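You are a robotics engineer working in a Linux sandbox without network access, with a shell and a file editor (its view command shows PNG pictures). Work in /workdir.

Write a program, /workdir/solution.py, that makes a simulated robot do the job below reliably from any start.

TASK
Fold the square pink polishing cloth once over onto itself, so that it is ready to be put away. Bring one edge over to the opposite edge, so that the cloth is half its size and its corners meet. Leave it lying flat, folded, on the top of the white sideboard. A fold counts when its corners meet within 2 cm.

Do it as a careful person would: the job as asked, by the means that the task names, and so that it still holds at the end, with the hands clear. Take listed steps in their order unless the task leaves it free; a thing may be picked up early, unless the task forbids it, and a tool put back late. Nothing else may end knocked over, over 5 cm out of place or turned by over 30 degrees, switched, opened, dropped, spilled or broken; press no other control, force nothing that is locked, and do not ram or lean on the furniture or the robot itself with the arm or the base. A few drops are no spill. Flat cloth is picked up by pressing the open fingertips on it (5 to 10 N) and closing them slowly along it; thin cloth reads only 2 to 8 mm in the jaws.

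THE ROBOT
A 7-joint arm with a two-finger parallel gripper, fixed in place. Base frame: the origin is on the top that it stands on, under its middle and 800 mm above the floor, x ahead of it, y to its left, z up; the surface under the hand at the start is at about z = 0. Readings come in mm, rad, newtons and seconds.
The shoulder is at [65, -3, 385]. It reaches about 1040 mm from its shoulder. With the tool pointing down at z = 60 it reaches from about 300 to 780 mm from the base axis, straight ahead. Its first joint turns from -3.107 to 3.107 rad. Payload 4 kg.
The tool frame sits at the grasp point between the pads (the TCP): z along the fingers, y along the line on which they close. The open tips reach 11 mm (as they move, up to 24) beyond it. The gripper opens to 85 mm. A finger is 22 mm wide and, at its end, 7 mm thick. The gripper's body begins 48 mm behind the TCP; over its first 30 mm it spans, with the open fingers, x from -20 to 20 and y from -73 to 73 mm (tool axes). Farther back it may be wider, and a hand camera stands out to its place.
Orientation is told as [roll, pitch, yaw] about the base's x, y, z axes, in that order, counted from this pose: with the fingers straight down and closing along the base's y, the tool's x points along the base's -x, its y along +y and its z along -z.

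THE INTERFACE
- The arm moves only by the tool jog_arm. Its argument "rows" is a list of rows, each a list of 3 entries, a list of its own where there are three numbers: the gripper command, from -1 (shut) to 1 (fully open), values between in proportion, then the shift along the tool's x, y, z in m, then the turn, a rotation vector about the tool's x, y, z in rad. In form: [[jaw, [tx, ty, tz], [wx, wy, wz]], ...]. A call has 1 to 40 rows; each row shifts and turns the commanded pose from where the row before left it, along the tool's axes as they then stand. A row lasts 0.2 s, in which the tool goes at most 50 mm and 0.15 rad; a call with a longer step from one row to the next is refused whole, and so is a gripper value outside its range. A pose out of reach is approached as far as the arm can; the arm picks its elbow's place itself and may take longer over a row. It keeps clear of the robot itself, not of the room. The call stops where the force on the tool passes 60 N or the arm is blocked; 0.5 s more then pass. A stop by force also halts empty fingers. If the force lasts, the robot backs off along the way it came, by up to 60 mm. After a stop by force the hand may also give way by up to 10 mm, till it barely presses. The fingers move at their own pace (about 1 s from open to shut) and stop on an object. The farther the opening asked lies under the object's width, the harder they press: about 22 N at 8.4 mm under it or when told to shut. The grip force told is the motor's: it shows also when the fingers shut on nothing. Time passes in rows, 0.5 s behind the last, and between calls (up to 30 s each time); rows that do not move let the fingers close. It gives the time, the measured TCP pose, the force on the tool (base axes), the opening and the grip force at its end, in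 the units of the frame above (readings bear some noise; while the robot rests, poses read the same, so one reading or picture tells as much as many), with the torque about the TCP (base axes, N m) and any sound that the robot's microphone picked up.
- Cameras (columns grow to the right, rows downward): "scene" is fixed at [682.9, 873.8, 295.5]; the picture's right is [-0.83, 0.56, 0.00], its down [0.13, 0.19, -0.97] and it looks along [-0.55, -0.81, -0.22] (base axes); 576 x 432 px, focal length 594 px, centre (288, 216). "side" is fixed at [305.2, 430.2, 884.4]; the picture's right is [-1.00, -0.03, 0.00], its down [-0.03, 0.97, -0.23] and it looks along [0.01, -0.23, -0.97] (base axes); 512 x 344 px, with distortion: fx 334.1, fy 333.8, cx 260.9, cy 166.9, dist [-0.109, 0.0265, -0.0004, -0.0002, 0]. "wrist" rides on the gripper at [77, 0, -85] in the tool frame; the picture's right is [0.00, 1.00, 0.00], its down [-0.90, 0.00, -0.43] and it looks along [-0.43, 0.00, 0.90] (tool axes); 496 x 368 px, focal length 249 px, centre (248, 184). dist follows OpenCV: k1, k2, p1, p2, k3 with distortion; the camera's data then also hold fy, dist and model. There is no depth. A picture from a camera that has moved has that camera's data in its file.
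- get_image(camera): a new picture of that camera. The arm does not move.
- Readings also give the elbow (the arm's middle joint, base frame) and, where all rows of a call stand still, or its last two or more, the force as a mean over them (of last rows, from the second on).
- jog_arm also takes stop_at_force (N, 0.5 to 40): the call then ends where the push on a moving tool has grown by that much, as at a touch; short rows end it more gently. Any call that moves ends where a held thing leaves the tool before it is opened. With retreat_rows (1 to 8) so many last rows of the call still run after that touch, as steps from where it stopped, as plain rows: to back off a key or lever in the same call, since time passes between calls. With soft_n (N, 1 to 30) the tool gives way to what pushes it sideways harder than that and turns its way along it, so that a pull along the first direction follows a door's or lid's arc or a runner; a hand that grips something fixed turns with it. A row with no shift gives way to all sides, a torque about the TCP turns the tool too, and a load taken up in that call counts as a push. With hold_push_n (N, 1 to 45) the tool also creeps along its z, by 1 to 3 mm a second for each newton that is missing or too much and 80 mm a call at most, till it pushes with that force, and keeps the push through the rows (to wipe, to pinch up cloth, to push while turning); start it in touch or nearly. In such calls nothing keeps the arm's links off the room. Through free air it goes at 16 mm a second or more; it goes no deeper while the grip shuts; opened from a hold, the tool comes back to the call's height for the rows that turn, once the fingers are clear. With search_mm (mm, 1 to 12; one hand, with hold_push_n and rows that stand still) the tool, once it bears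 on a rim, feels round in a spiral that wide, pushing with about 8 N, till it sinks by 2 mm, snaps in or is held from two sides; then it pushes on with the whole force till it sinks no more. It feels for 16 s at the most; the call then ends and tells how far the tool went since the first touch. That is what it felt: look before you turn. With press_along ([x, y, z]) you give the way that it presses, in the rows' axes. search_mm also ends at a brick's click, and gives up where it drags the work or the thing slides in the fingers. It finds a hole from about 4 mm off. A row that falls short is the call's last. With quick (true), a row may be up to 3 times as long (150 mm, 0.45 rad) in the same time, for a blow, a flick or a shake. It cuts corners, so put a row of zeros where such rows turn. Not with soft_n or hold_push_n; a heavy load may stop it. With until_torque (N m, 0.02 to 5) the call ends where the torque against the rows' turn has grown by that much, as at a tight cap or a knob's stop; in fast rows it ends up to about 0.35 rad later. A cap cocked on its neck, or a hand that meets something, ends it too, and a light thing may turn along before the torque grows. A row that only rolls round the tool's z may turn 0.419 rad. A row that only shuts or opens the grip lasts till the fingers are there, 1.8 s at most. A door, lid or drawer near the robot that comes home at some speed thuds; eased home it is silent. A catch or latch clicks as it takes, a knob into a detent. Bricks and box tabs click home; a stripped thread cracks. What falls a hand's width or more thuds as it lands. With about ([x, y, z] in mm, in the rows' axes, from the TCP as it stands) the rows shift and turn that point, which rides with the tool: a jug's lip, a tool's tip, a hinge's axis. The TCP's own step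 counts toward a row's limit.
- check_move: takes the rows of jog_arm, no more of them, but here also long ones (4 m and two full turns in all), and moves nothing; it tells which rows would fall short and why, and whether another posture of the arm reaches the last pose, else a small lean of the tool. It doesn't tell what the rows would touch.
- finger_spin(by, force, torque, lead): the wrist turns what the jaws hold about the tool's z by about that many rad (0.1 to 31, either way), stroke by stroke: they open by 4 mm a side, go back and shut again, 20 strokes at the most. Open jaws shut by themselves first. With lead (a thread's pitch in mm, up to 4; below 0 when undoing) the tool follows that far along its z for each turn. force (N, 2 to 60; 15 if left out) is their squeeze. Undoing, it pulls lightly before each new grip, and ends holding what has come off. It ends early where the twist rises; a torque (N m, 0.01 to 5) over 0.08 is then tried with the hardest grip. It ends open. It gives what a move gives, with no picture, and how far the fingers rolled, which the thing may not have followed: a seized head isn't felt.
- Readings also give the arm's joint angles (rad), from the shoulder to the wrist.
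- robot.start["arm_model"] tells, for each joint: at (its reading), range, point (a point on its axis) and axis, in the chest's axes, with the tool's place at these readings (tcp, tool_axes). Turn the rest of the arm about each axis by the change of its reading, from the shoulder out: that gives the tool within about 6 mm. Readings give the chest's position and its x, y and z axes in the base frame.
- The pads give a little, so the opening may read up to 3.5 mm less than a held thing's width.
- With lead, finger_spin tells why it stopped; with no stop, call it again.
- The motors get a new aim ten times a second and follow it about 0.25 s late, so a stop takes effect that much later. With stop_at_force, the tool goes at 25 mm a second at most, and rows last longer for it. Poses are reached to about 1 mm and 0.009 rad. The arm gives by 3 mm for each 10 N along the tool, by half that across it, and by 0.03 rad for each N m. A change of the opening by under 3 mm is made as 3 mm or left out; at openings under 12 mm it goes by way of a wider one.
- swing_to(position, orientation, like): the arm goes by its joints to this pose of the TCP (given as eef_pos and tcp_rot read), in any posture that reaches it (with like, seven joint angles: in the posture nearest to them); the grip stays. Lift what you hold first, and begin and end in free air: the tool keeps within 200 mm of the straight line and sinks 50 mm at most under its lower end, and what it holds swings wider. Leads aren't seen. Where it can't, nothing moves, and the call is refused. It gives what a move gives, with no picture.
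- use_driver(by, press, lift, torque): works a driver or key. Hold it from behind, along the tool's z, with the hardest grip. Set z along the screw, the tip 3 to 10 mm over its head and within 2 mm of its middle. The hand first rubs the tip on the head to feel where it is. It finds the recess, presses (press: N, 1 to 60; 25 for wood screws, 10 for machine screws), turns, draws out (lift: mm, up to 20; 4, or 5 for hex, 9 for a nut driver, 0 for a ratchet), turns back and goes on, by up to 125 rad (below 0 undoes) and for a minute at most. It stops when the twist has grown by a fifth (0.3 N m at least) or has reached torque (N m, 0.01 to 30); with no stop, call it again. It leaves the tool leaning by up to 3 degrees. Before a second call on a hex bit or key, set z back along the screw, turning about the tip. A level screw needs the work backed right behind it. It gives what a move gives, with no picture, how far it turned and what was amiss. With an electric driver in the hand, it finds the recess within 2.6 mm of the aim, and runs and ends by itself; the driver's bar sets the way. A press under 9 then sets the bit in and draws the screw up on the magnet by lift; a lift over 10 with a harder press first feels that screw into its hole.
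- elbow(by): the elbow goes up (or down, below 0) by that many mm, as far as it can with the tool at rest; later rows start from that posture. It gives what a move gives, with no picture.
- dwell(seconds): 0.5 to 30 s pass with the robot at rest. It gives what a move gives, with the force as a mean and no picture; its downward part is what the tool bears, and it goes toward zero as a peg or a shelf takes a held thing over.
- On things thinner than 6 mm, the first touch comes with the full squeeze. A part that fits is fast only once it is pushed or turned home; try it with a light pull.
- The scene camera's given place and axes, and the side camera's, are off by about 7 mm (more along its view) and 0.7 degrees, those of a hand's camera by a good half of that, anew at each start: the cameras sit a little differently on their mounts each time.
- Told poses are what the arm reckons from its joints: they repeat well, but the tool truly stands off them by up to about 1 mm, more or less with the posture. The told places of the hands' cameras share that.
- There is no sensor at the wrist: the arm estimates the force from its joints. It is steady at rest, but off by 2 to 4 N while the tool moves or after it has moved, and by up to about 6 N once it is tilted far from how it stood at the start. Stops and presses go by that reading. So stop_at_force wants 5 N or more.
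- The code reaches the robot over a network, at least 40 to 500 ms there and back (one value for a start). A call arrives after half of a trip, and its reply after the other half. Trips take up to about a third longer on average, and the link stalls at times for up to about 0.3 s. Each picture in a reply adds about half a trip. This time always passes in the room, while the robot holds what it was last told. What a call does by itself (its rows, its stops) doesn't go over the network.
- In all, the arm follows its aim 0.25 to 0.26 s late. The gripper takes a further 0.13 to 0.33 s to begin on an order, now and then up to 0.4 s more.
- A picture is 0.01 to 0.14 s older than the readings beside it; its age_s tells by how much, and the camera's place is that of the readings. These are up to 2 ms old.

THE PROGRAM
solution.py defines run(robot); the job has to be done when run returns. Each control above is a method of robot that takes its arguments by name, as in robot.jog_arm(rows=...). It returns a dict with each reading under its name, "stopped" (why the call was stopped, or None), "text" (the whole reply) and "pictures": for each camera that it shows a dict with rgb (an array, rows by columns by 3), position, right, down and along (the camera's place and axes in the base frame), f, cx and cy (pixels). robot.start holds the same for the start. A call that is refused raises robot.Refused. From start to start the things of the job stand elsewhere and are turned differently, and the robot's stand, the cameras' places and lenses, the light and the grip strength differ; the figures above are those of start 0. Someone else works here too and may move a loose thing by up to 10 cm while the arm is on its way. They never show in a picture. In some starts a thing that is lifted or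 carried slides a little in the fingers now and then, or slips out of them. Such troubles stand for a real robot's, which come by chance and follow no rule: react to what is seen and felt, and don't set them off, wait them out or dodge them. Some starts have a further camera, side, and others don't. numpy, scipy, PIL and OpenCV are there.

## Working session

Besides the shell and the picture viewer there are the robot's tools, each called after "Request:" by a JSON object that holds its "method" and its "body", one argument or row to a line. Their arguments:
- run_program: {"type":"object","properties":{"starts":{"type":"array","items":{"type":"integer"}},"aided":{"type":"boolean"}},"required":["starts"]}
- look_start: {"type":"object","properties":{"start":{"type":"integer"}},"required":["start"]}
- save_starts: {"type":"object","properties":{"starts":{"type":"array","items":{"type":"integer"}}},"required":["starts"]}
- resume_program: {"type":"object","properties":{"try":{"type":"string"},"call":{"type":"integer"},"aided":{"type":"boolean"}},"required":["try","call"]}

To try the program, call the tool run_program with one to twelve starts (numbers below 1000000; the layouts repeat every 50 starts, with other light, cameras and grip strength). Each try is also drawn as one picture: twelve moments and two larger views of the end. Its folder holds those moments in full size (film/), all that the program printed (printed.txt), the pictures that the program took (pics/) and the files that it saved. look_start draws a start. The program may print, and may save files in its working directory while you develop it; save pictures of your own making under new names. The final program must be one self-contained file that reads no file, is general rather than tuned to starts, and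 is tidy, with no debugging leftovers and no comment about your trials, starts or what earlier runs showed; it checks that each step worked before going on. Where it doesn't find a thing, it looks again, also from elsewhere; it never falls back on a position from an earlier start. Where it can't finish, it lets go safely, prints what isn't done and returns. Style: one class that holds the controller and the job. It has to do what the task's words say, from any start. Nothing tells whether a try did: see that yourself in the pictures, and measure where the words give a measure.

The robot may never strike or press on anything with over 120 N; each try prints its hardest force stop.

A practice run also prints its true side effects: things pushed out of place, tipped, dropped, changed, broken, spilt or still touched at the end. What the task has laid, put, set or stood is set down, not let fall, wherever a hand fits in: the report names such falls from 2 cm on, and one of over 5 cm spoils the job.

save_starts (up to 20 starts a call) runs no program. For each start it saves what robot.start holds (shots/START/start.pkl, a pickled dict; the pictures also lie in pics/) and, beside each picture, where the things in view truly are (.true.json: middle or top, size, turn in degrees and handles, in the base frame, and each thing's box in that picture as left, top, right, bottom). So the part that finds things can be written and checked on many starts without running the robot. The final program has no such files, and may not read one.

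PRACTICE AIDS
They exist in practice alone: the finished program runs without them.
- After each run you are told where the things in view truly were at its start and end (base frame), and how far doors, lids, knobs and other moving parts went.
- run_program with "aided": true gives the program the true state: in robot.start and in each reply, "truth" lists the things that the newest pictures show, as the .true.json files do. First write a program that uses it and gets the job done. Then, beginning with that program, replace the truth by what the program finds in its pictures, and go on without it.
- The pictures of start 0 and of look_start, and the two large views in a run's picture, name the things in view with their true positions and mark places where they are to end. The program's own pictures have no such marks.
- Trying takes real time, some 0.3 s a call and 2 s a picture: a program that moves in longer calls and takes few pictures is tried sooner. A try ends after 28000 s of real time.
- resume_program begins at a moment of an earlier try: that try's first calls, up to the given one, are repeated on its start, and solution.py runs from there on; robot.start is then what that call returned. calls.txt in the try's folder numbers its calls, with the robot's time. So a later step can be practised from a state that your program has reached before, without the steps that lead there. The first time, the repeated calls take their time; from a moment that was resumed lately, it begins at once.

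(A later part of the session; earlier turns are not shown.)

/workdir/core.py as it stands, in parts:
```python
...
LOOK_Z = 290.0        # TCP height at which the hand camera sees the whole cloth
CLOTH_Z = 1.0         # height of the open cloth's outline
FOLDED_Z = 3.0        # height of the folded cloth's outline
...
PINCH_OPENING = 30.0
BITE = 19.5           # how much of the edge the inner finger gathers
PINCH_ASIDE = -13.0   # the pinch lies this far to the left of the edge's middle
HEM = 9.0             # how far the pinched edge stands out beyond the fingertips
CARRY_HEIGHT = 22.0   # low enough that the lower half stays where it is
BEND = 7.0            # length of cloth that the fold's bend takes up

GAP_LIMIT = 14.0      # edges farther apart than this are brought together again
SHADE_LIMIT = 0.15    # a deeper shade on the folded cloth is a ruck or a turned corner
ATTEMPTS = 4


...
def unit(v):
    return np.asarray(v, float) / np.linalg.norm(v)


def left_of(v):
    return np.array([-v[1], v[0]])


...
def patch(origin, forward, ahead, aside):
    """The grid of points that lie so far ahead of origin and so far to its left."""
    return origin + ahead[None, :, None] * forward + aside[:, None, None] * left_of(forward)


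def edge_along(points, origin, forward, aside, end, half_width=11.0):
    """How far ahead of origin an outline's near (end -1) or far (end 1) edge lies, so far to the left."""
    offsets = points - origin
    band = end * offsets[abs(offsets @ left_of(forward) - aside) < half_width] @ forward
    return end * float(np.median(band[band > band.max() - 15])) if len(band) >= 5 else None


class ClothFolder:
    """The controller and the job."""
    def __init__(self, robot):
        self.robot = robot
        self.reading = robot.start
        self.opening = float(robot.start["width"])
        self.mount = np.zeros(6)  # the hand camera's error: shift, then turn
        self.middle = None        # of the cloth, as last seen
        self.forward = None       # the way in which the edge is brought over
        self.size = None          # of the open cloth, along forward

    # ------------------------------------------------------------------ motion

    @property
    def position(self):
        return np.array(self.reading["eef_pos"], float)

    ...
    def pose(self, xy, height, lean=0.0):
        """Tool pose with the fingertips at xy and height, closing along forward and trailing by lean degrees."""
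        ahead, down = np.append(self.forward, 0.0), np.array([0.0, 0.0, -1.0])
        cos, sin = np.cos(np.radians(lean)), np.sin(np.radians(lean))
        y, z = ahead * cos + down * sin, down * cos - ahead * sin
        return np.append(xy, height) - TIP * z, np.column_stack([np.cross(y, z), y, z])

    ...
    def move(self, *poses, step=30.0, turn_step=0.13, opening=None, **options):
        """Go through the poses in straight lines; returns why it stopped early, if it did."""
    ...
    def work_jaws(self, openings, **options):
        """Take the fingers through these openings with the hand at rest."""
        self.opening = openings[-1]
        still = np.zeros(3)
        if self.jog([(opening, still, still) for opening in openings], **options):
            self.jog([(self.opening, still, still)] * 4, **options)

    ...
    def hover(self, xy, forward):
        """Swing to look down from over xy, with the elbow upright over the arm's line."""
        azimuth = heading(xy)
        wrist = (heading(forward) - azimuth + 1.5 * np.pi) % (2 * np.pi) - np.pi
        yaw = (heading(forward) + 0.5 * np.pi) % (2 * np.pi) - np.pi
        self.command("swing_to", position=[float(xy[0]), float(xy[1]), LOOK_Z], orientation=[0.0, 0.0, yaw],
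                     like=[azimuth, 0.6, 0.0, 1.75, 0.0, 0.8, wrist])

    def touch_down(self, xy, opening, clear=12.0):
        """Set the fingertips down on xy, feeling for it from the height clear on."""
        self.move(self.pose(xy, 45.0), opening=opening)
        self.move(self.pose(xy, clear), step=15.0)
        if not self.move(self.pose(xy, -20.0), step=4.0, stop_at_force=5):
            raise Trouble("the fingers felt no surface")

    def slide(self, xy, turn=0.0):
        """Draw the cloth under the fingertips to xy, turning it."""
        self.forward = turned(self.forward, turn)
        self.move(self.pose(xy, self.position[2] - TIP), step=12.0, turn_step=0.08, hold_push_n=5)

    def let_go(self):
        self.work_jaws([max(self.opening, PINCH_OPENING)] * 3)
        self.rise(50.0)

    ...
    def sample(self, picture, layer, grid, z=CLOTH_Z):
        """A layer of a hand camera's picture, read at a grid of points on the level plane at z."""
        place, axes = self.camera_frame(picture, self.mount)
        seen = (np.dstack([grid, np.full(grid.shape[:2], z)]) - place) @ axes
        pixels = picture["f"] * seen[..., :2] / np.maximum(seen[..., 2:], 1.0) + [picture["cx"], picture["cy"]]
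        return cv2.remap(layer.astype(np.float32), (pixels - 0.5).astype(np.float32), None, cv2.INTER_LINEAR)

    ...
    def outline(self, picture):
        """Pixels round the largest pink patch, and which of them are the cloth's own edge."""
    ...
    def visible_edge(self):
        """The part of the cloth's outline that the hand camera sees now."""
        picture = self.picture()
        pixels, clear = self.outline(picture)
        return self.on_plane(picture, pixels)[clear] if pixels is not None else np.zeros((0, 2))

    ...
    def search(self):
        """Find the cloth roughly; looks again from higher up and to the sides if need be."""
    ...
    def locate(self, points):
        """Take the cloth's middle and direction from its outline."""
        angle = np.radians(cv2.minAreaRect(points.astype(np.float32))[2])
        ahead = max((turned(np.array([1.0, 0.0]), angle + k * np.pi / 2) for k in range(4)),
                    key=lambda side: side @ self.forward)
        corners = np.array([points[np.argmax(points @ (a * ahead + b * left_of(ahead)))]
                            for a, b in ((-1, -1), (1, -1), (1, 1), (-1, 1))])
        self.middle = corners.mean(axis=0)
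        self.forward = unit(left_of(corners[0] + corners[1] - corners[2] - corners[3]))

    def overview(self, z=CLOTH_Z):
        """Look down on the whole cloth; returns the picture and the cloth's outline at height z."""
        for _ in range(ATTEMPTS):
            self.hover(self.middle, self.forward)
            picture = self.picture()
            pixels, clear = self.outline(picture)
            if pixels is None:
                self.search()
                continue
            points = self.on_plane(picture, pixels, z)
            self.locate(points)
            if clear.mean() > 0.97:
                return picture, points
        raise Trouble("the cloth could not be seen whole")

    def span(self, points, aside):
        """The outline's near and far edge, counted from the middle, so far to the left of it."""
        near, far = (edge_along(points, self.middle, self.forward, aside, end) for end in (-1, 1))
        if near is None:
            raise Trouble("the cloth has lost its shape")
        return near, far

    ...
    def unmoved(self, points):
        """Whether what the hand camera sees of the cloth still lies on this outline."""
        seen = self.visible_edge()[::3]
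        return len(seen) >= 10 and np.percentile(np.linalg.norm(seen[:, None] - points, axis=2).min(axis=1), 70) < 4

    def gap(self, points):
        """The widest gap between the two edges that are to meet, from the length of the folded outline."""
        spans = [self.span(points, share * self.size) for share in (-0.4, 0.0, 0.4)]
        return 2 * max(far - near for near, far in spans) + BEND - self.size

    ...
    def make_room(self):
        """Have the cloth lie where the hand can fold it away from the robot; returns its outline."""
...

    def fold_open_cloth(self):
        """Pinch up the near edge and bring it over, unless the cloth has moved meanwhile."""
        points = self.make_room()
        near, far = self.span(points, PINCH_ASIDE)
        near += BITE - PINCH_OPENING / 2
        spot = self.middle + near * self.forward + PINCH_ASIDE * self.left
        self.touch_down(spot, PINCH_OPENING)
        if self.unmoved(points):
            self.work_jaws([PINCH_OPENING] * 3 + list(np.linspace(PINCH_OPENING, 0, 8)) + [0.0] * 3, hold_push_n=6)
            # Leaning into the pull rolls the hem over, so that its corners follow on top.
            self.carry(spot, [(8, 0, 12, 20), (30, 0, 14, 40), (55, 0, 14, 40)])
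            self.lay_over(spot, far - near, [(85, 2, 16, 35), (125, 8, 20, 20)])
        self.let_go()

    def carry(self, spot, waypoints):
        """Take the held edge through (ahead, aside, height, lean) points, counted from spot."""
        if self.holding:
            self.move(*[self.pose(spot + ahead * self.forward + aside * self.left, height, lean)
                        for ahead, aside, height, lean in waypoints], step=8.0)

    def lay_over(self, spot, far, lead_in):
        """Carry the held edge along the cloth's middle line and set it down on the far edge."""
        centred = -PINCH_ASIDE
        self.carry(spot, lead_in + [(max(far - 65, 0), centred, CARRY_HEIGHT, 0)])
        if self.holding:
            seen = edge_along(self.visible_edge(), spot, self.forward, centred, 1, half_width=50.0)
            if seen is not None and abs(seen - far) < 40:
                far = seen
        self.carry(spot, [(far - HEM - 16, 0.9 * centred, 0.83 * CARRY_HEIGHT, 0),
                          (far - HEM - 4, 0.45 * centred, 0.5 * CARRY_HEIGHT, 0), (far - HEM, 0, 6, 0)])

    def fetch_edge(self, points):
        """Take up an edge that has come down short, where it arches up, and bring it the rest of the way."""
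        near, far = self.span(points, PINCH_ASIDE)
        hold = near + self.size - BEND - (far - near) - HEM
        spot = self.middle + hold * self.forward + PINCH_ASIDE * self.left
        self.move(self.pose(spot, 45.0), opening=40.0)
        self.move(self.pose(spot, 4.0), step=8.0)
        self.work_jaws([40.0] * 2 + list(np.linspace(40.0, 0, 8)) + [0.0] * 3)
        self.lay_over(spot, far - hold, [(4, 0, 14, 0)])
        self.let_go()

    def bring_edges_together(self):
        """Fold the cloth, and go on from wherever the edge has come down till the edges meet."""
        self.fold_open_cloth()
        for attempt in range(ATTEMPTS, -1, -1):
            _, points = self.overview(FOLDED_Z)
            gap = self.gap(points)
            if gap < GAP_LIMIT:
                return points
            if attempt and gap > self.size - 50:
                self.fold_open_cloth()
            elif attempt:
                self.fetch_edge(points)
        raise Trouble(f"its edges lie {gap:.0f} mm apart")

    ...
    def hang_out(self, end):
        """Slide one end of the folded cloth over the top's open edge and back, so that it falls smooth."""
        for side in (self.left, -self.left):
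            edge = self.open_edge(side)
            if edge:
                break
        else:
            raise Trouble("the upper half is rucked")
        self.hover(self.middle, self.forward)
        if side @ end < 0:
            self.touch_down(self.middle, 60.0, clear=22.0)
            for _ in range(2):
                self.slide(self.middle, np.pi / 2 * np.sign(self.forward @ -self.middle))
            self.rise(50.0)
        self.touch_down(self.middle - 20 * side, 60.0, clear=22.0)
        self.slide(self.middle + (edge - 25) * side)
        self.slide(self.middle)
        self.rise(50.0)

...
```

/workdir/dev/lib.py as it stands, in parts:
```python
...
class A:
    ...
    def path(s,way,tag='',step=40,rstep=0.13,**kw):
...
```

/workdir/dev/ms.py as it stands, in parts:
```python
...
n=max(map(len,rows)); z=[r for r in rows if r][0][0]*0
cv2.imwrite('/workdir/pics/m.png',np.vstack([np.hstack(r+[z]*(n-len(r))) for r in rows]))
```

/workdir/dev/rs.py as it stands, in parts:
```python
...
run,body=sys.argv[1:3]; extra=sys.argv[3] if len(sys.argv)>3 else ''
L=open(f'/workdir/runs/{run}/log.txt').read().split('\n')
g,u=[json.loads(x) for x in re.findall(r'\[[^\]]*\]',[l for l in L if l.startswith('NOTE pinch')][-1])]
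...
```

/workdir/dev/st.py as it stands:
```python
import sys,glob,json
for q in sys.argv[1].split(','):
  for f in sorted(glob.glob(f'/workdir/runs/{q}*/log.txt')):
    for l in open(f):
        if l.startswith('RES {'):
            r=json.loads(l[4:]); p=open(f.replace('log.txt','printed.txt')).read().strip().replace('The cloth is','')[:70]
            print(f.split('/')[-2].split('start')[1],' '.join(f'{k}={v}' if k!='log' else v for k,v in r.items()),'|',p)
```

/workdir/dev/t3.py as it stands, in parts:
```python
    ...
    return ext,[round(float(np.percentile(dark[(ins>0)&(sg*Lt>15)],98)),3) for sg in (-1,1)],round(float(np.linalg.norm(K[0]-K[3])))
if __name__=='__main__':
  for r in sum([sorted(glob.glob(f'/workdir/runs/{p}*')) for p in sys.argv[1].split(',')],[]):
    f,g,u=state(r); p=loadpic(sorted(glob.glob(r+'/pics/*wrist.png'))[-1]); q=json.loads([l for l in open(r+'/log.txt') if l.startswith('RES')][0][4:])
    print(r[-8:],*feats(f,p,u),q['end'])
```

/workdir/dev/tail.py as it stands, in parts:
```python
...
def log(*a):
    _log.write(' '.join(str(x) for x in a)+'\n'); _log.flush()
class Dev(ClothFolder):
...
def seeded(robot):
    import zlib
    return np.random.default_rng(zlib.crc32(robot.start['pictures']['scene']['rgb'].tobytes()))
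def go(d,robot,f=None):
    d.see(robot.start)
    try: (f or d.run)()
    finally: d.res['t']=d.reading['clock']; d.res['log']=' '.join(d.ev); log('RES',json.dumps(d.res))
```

```bash
cd /workdir && cat > dev/rect.py <<'E'
import sys,glob,re,json,cv2,numpy as np,os
sys.path.insert(0,'/workdir'); from core import *
def loadpic(f):
    p=json.load(open(f.replace('.png','.json'))); p['rgb']=cv2.imread(f)[...,::-1].copy(); return p
class R: start={'width':85}
def state(run):
    L=open(f'{run}/log.txt').read().split('\n'); f=ClothFolder(R())
    S=[json.loads(l[6:]) for l in L if l.startswith('STATE')]; f.middle,f.forward=np.array(S[0][0]),np.array(S[0][1]); f.size=S[-1][2] or 241
    f.mount=np.array(json.loads(re.search(r'\[.*\]',[l for l in L if l.startswith('calib')][-1]).group(0))); return f
def overviews(r):
    return [x for x in sorted(glob.glob(r+'/pics/*wrist.png')) if json.load(open(x.replace('.png','.json')))['position'][2]>360 and '/000_' not in x]
def rect(f,p,z=3,sc=1.0,l0=0):
    g=patch(f.middle,f.forward,np.arange(-140,160,1/sc),np.arange(160+l0,-150+l0,-1/sc))
    im=f.sample(p,p['rgb'][...,::-1],g,z).clip(0,255).astype(np.uint8).copy()
    for s in range(-100,151,50):
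        for l in range(-100,151,50): cv2.circle(im,(int((s+140)*sc),int((160-l)*sc)),1,(255,0,0),-1)
    return im
if __name__=='__main__':
    ims=[]
    for a in sys.argv[1:]:
        r,idx=a.split(':'); r=glob.glob(f'/workdir/runs/{r}')[0]; f=state(r); fs=overviews(r)
        for i in (idx.split(',') if idx!='all' else range(len(fs))):
            im=rect(f,loadpic(fs[int(i)]),sc=float(os.environ.get('SC',1)),l0=float(os.environ.get('L0',0))); cv2.putText(im,r.split('/')[-1][9:]+'/'+fs[int(i)].split('/')[-1][:3],(3,12),0,0.42,(255,0,0),1); ims.append(im)
    cols=int(os.environ.get('COLS',4))
    while len(ims)%cols and len(ims)>cols: ims.append(ims[0]*0)
    cv2.imwrite('/workdir/pics/m.png',np.vstack([np.hstack(ims[i:i+cols]) for i in range(0,len(ims),cols)]))
E
python3 dev/rect.py '041*202:-5,-4' '041*352:-5,-4' '041*203:2,3' '041*253:2' '041*353:-3,-2' '041*402:2,-1' '041*403:-2'; grep -c STATE runs/041_start352/log.txt; tail -12 runs/041_start352/log.txt | cut -c1-160
```

```text
2
  jog_arm t 81.0 [552.0, 408.5, 73.7] [0.002, 0.004, -0.725] w 29.6 ev -57 
  swing_to t 83.2 [503.8, 374.3, 290.3] [-0.002, 0.0, -0.714] w 29.6 ev -37 
  pic wrist [[460, 510, 1], [429, 498, 2], [625, 366, 3], [634, 343, 1]] 16.0 0.54
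  swing_to t 84.7 [510.6, 381.1, 290.4] [-0.002, 0.0, -0.714] w 29.6 ev -38 
  pic wrist [[460, 510, 1], [429, 498, 2], [625, 366, 3], [634, 343, 1]] 16.0 0.54
  swing_to t 86.2 [509.9, 380.0, 290.0] [-0.002, 0.0, -0.714] w 29.6 ev -42 
  pic wrist [[460, 510, 1], [429, 498, 2], [625, 366, 3], [634, 343, 1]] 16.0 0.54
  swing_to t 87.9 [509.4, 380.2, 290.1] [-0.002, 0.0, -0.714] w 29.6 ev -36 
  pic wrist [[460, 510, 1], [429, 498, 2], [625, 366, 3], [634, 343, 1]] 16.0 0.54
  jog_arm t 89.7 [509.3, 380.3, 290.1] [-0.002, 0.0, -0.714] w 29.6 ev -37 
  jog_arm t 90.7 [509.3, 380.3, 290.1] [-0.002, 0.0, -0.714] w 29.6 ev -37 
RES {"ev": -83, "t": 90.7, "log": "pinch21.5/-11.6 w1.5 slip172 gap53[[-18,25],[-62,12]]z16 fetch w1.5"}
```

View /workdir/pics/m.png

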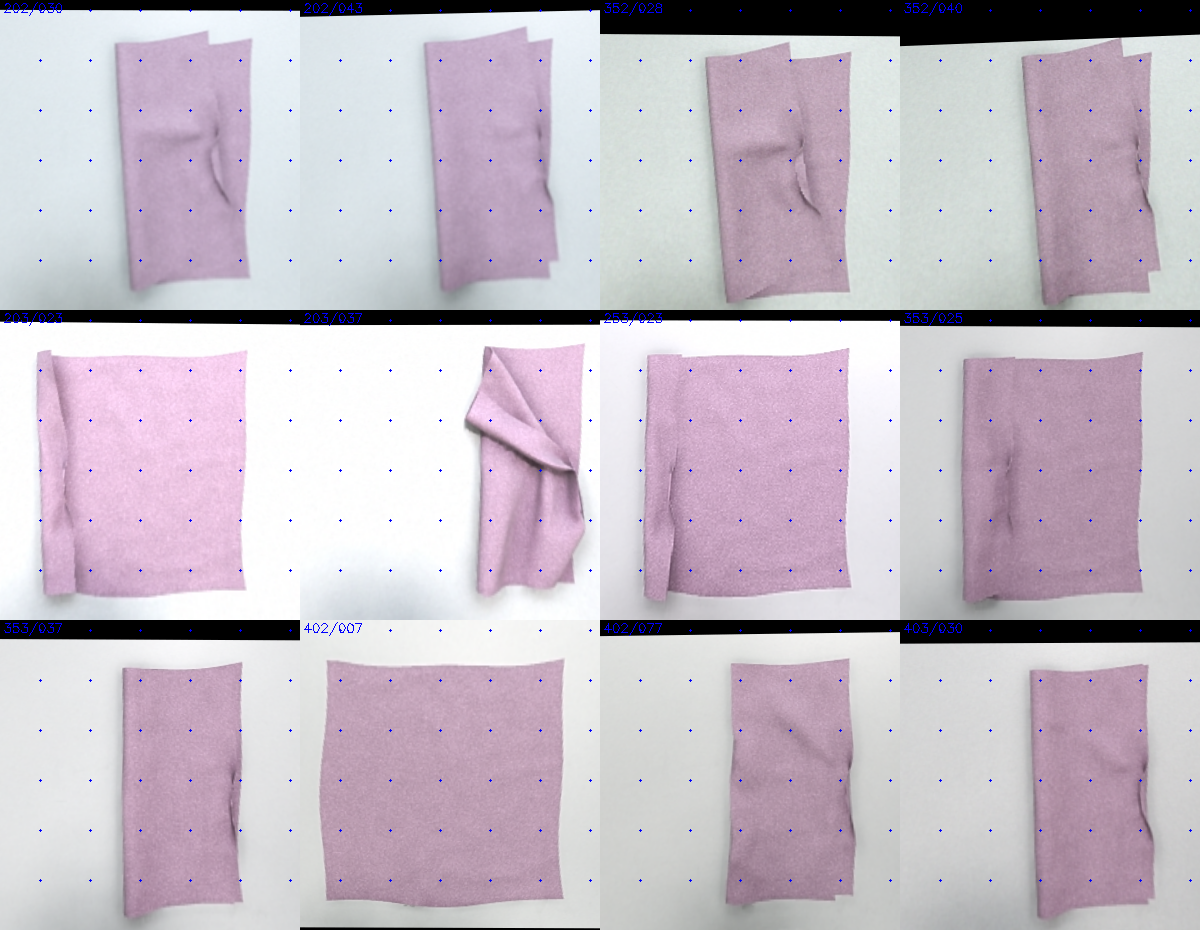

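```bash
cd /workdir && python3 - <<'E'
s=open('core.py').read()
s=s.replace('''        self.forward = unit(left_of(corners[0] + corners[1] - corners[2] - corners[3]))
''','''        self.forward = unit(left_of(corners[1] - corners[2]))
''')
s=s.replace('''        """Take the cloth's middle and direction from its outline."""''','''        """Take the cloth's middle from its outline's corners, and its direction from the far ones."""''')
s=s.replace('''            self.hover(self.middle, self.forward)
            picture = self.picture()
            pixels, clear''','''            self.hover(self.middle + LOOK_ASIDE * self.left, self.forward)
            picture = self.picture()
            pixels, clear''')
s=s.replace('''CLOTH_Z = 1.0 ''','''LOOK_ASIDE = 18.0     # the middle of that view lies this far to the right of the TCP
CLOTH_Z = 1.0 ''')
open('core.py','w').write(s)
E
cat > dev/rs.py <<'E'
#!/usr/bin/env python3
# rs.py run body-file 'python assignments' [state index]: builds a solution for resuming
import sys,re,json
run,body=sys.argv[1:3]; extra=sys.argv[3] if len(sys.argv)>3 else ''; k=int(sys.argv[4]) if len(sys.argv)>4 else 1
L=open(f'/workdir/runs/{run}/log.txt').read().split('\n')
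S=[json.loads(l[6:]) for l in L if l.startswith('STATE')]
m=json.loads(re.search(r'\[.*\]',[l for l in L if l.startswith('calib')][-1]).group(0))
s=open('/workdir/core.py').read()+open('/workdir/dev/tail.py').read()+f'''
def restore(robot):
    d=Dev(robot); d.mount=np.array({m}); d.middle=np.array({S[k][0]}); d.forward=unit({S[k][1]}); d.size={S[-1][2]}
    return d
{extra}
'''+open('/workdir/dev/'+body).read()
open('/workdir/solution.py','w').write(s)
E
cat > dev/g2.py <<'E'
def run(robot):
    d=restore(robot)
    def f():
        _,points=d.overview(FOLDED_Z); d.gap(points)
        near,far=d.span(points,PINCH_ASIDE)
        lip=near+d.size-BEND-(far-near)
        spot=d.middle+(lip-BACK)*d.forward+PINCH_ASIDE*d.left
        h=1.5+(OPEN/2+7)*np.sin(np.radians(LEAN))
        d.move(d.pose(spot+30*d.forward,60,LEAN),opening=OPEN); d.picture()
        d.move(d.pose(spot+20*d.forward,h+2,LEAN),d.pose(spot,h,LEAN),step=8); d.picture()
        d.work_jaws([OPEN]+list(np.linspace(OPEN,0,6))+[0.0]*3); d.picture()
        d.lay_over(spot,far-lip+BACK,[(20,0,14,LEAN),(50,2,16,35),(90,8,20,20)]); d.let_go()
        _,points=d.overview(FOLDED_Z); d.gap(points)
    go(d,robot,f)
E
sed -n 17,26p runs/041_start203/calls.txt | cut -c1-110; sed -n 17,26p runs/041_start253/calls.txt | cut -c1-60; python3 dev/rs.py 041_start203 g2.py 'OPEN=24.;LEAN=40;BACK=9'
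```

```text
17 45.3 s swing_to
18 45.5 s get_image
19 47.8 s jog_arm
20 49.7 s jog_arm
21 68.4 s jog_arm
22 72.4 s jog_arm
23 72.5 s get_image
24 76.0 s jog_arm
25 77.7 s jog_arm
26 78.9 s jog_arm
17 45.1 s swing_to
18 45.3 s get_image
19 47.6 s jog_arm
20 49.5 s jog_arm
21 68.0 s jog_arm
22 72.0 s jog_arm
23 72.2 s get_image
24 75.2 s jog_arm
25 77.0 s jog_arm
26 78.3 s jog_arm
```

Request:
{"method": "resume_program", "body": {
  "try": "runs/041_start203",
  "call": 18,
  "aided": true
}}

```text
start 203: the program ran to its end; ended at 63 s after 12 calls; force stops 0; side effects: none; picture: runs/042_start203/film.png
truly, at the start (base frame, mm): polishing cloth middle [403.0, 344.0, 1.0], its own corners [[396.0, 519.0, 1.0], [233.0, 345.0, 1.0], [408.0, 178.0, 1.0], [571.0, 352.0, 1.0]], 100% lying open; sideboard top top [371.0, 337.0, 0.0], turned -135.0 degrees
truly, at the end (base frame, mm): polishing cloth middle [397.0, 338.0, 2.0], its own corners [[388.0, 509.0, 1.0], [258.0, 367.0, 29.0], [442.0, 222.0, 10.0], [562.0, 341.0, 1.0]], 88% lying open; sideboard top top [371.0, 337.0, 0.0], turned -135.0 degrees; top right findings cabinet drawer middle [664.0, 473.0, 248.0], slid to 0.0 (shut 0.0, open 125.0); second right findings cabinet drawer middle [664.0, 473.0, 175.0], slid to 0.0 (shut 0.0, open 125.0); third right findings cabinet drawer middle [664.0, 473.0, 102.0], slid to 0.0 (shut 0.0, open 125.0); bottom right findings cabinet drawer middle [664.0, 473.0, 29.0], slid to 0.0 (shut 0.0, open 125.0); second third findings cabinet drawer middle [733.0, 542.0, 175.0], slid to 0.0 (shut 0.0, open 125.0); third third findings cabinet drawer middle [733.0, 542.0, 102.0], slid to 0.0 (shut 0.0, open 125.0)
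truly, parts that move: top right findings cabinet drawer slides from 0 (shut) to 125 (open) mm: 0 at the start, 0 to 0 on the way, 0 at the end; second right findings cabinet drawer slides from 0 (shut) to 125 (open) mm: 0 at the start, 0 to 0 on the way, 0 at the end; third right findings cabinet drawer slides from 0 (shut) to 125 (open) mm: 0 at the start, 0 to 0 on the way, 0 at the end; bottom right findings cabinet drawer slides from 0 (shut) to 125 (open) mm: 0 at the start, 0 to 0 on the way, 0 at the end; second third findings cabinet drawer slides from 0 (shut) to 125 (open) mm: 0 at the start, 0 to 0 on the way, 0 at the end; third third findings cabinet drawer slides from 0 (shut) to 125 (open) mm: 0 at the start, 0 to 0 on the way, 0 at the end; top sideboard drawer slides from 0 (shut) to 308 (open) mm: 0 at the start, 0 to 0 on the way, 0 at the end; bottom third findings cabinet drawer slides from 0 (shut) to 125 (open) mm: 0 at the start, 0 to 0 on the way, 0 at the end
```

```bash
cd /workdir && python3 dev/st.py 042; cat > dev/mw.py <<'E'
import sys,glob,cv2,numpy as np,os
ims=[]
for a in sys.argv[1:]:
    r,idx=a.split(':'); r=glob.glob(f'/workdir/runs/{r}')[0]; fs=sorted(glob.glob(r+'/pics/*'+os.environ.get('CAM','wrist')+'.png'))
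    for i in (idx.split(',') if idx!='all' else range(len(fs))):
        im=cv2.resize(cv2.imread(fs[int(i)]),(372,276)); cv2.putText(im,r.split('/')[-1]+'/'+fs[int(i)].split('/')[-1][:3],(3,12),0,0.42,(255,0,0),1); ims.append(im)
cols=int(os.environ.get('COLS',3))
while len(ims)%cols and len(ims)>cols: ims.append(ims[0]*0)
cv2.imwrite('/workdir/pics/m.png',np.vstack([np.hstack(ims[i:i+cols]) for i in range(0,len(ims),cols)]))
E
python3 dev/mw.py '042*:-6,-5,-4,-3,-2,-1'
```

```text
203 ev=-56 t=62.3 gap184[[-168,1],[-191,-7]]z28 w0.0 gap185[[-169,3],[-192,-6]]z29 | 
```

View /workdir/pics/m.png

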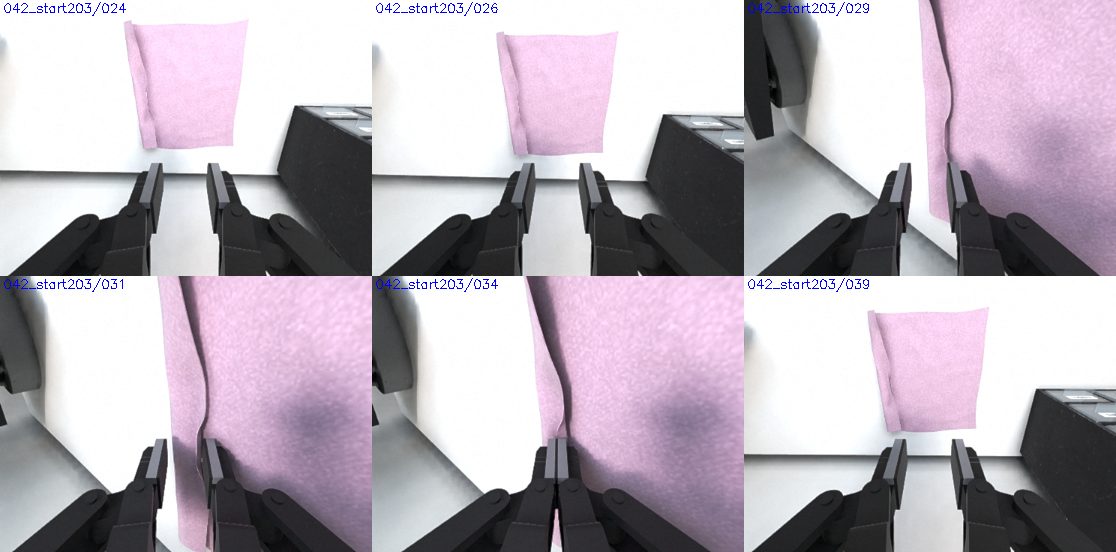

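```bash
cd /workdir && cat > dev/g2.py <<'E'
def run(robot):
    d=restore(robot)
    def f():
        _,points=d.overview(FOLDED_Z); d.gap(points)
        near,far=d.span(points,PINCH_ASIDE)
        lip=near+d.size-BEND-(far-near)
        spot=d.middle+(lip-BACK)*d.forward+PINCH_ASIDE*d.left
        d.move(d.pose(spot,45,LEAN),opening=OPEN)
        d.move(d.pose(spot,H,LEAN),step=8); d.picture()
        d.work_jaws([0.0]*3); d.picture()
        d.carry(spot,[(8,0,12,20),(25,0,14,35)]); d.picture()
        d.lay_over(spot,far-lip+BACK,[(50,2,16,35),(90,8,20,20)]); d.let_go()
        _,points=d.overview(FOLDED_Z); d.gap(points)
    go(d,robot,f)
E
python3 dev/rs.py 041_start203 g2.py 'OPEN=24.;LEAN=0;BACK=3;H=4'
```

```text
(no output)
```

Request:
{"method": "resume_program", "body": {
  "try": "runs/041_start203",
  "call": 18,
  "aided": true
}}

```text
start 203: the program ran to its end; ended at 67 s after 16 calls; force stops 0; side effects: none; picture: runs/043_start203/film.png
truly, at the start (base frame, mm): polishing cloth middle [403.0, 344.0, 1.0], its own corners [[396.0, 519.0, 1.0], [233.0, 345.0, 1.0], [408.0, 178.0, 1.0], [571.0, 352.0, 1.0]], 100% lying open; sideboard top top [371.0, 337.0, 0.0], turned -135.0 degrees
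truly, at the end (base frame, mm): polishing cloth middle [435.0, 378.0, 2.0], its own corners [[388.0, 510.0, 1.0], [381.0, 500.0, 2.0], [556.0, 338.0, 4.0], [562.0, 342.0, 1.0]], 52% lying open; sideboard top top [371.0, 337.0, 0.0], turned -135.0 degrees; top right findings cabinet drawer middle [664.0, 473.0, 248.0], slid to 0.0 (shut 0.0, open 125.0); second right findings cabinet drawer middle [664.0, 473.0, 175.0], slid to 0.0 (shut 0.0, open 125.0); third right findings cabinet drawer middle [664.0, 473.0, 102.0], slid to 0.0 (shut 0.0, open 125.0); bottom right findings cabinet drawer middle [664.0, 473.0, 29.0], slid to 0.0 (shut 0.0, open 125.0); second third findings cabinet drawer middle [733.0, 542.0, 175.0], slid to 0.0 (shut 0.0, open 125.0); third third findings cabinet drawer middle [733.0, 542.0, 102.0], slid to 0.0 (shut 0.0, open 125.0)
truly, parts that move: top right findings cabinet drawer slides from 0 (shut) to 125 (open) mm: 0 at the start, 0 to 0 on the way, 0 at the end; second right findings cabinet drawer slides from 0 (shut) to 125 (open) mm: 0 at the start, 0 to 0 on the way, 0 at the end; third right findings cabinet drawer slides from 0 (shut) to 125 (open) mm: 0 at the start, 0 to 0 on the way, 0 at the end; bottom right findings cabinet drawer slides from 0 (shut) to 125 (open) mm: 0 at the start, 0 to 0 on the way, 0 at the end; second third findings cabinet drawer slides from 0 (shut) to 125 (open) mm: 0 at the start, 0 to 0 on the way, 0 at the end; third third findings cabinet drawer slides from 0 (shut) to 125 (open) mm: 0 at the start, 0 to 0 on the way, 0 at the end; top sideboard drawer slides from 0 (shut) to 308 (open) mm: 0 at the start, 0 to 0 on the way, 0 at the end; bottom third findings cabinet drawer slides from 0 (shut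) to 125 (open) mm: 0 at the start, 0 to 0 on the way, 0 at the end
```

```bash
cd /workdir && python3 dev/st.py 043; COLS=4 python3 dev/mw.py '043*:-5,-4,-3,-1'
```

```text
203 ev=-66 t=66.4 gap184[[-168,2],[-191,-6]]z28 w1.6 gap4[[-7,2],[-12,-2]]z15 | 
```

View /workdir/pics/m.png

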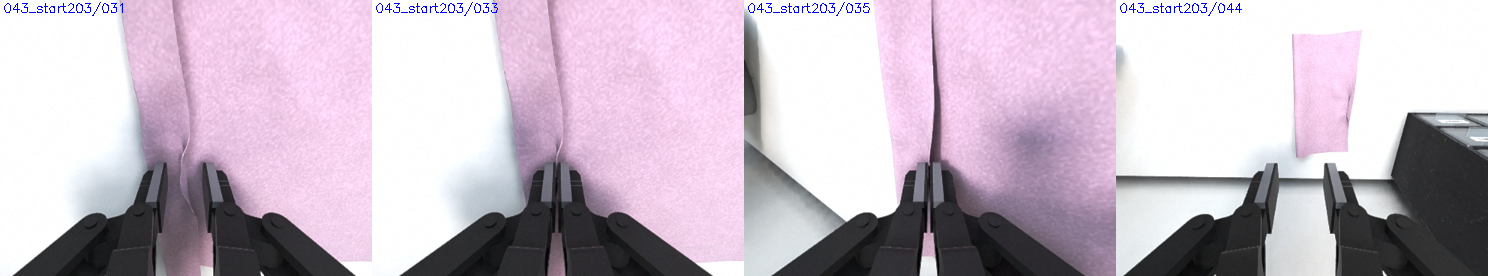

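```bash
cd /workdir && python3 - <<'E'
s=open('core.py').read()
a=s.index('    def fold_open_cloth(self):'); b=s.index('    def bring_edges_together(self):')
s=s[:a]+'''    def fold_open_cloth(self):
        """Pinch up the near edge and bring it over, unless the cloth has moved meanwhile."""
        points = self.make_room()
        near, far = self.span(points, PINCH_ASIDE)
        near += BITE - PINCH_OPENING / 2
        spot = self.middle + near * self.forward + PINCH_ASIDE * self.left
        self.touch_down(spot, PINCH_OPENING)
        if self.unmoved(points):
            self.work_jaws([PINCH_OPENING] * 3 + list(np.linspace(PINCH_OPENING, 0, 8)) + [0.0] * 3, hold_push_n=6)
            self.carry(spot, ROLL_OVER)
            self.lay_over(spot, far - near, STRAIGHTEN, HEM)
        self.let_go()

    def fetch_edge(self, points):
        """Take up an edge that has come down short, where it arches up, and bring it the rest of the way."""
        near, far = self.span(points, PINCH_ASIDE)
        flap = self.size - BEND - (far - near)
        opening = float(np.clip(flap, 24.0, 40.0))
        hold = near + flap - 0.22 * opening
        spot = self.middle + hold * self.forward + PINCH_ASIDE * self.left
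        self.move(self.pose(spot + self.drift * self.left, 45.0), opening=opening)
        self.move(self.pose(spot + self.drift * self.left, 4.0), step=8.0)
        self.work_jaws([0.0] * 3)
        covered = 2 * flap
        rest = [(ahead - covered, *others) for ahead, *others in STRAIGHTEN if ahead > covered + 20]
        self.lay_over(spot, far - hold, [(4, self.drift, 12, 0)] + rest, 1.0)
        self.let_go()

    def carry(self, spot, waypoints):
        """Take the edge, as long as it is held, through (ahead, aside, height, lean) points counted from spot."""
        if self.holding:
            self.move(*[self.pose(spot + ahead * self.forward + aside * self.left, height, lean)
                        for ahead, aside, height, lean in waypoints], step=8.0)
            self.drift = float((self.position[:2] - spot) @ self.left)

    def lay_over(self, spot, far, lead_in, hem):
        """Carry the held edge along the cloth's middle line, look for the far edge and set it down there.

        The held edge stands out beyond the fingertips by hem.
        """
        centred = -PINCH_ASIDE
        self.carry(spot, lead_in + [(max(far - 65, 4), centred, CARRY_HEIGHT, 0)])
        if self.holding:
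            seen = edge_along(self.visible_edge(), spot, self.forward, centred, 1, half_width=50.0)
            if seen is not None and abs(seen - far) < 40:
                far = seen
        self.carry(spot, [(far - hem - 16, 0.9 * centred, 0.83 * CARRY_HEIGHT, 0),
                          (far - hem - 4, 0.45 * centred, 0.5 * CARRY_HEIGHT, 0), (far - hem, 0, 6, 0)])

'''+s[b:]
s=s.replace('''BEND = 7.0            # length of cloth that the fold's bend takes up
''','''BEND = 7.0            # length of cloth that the fold's bend takes up
# The edge's way as (ahead, aside, height, lean in degrees). Leaning into the pull rolls the hem over, so that
# its corners follow on top.
ROLL_OVER = [(8, 0, 12, 20), (30, 0, 14, 40), (55, 0, 14, 40)]
STRAIGHTEN = [(85, 2, 16, 35), (125, 8, 20, 20)]
''')
s=s.replace('''along forward

    # ---''','''along forward
        self.drift = 0.0          # how far to the left of the pinch the edge was last held

    # ---''')
s=s.replace('GAP_LIMIT = 14.0 ','GAP_LIMIT = 11.0 ')
s=s.replace('''            for _ in range(2):
                self.slide(self.middle, np.pi / 2 * np.sign(self.forward @ -self.middle))
''','''            for turn in [np.pi / 2 * np.sign(self.forward @ -self.middle)] * 2:
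                self.slide(self.middle, turn)
''')
open('core.py','w').write(s)
E
cat > dev/g1.py <<'E'
def run(robot):
    d=Dev(robot); d.slips=[float(seeded(robot).uniform(30,200))]; go(d,robot)
E
cat core.py dev/tail.py dev/g1.py > solution.py
```

```text
(no output)
```

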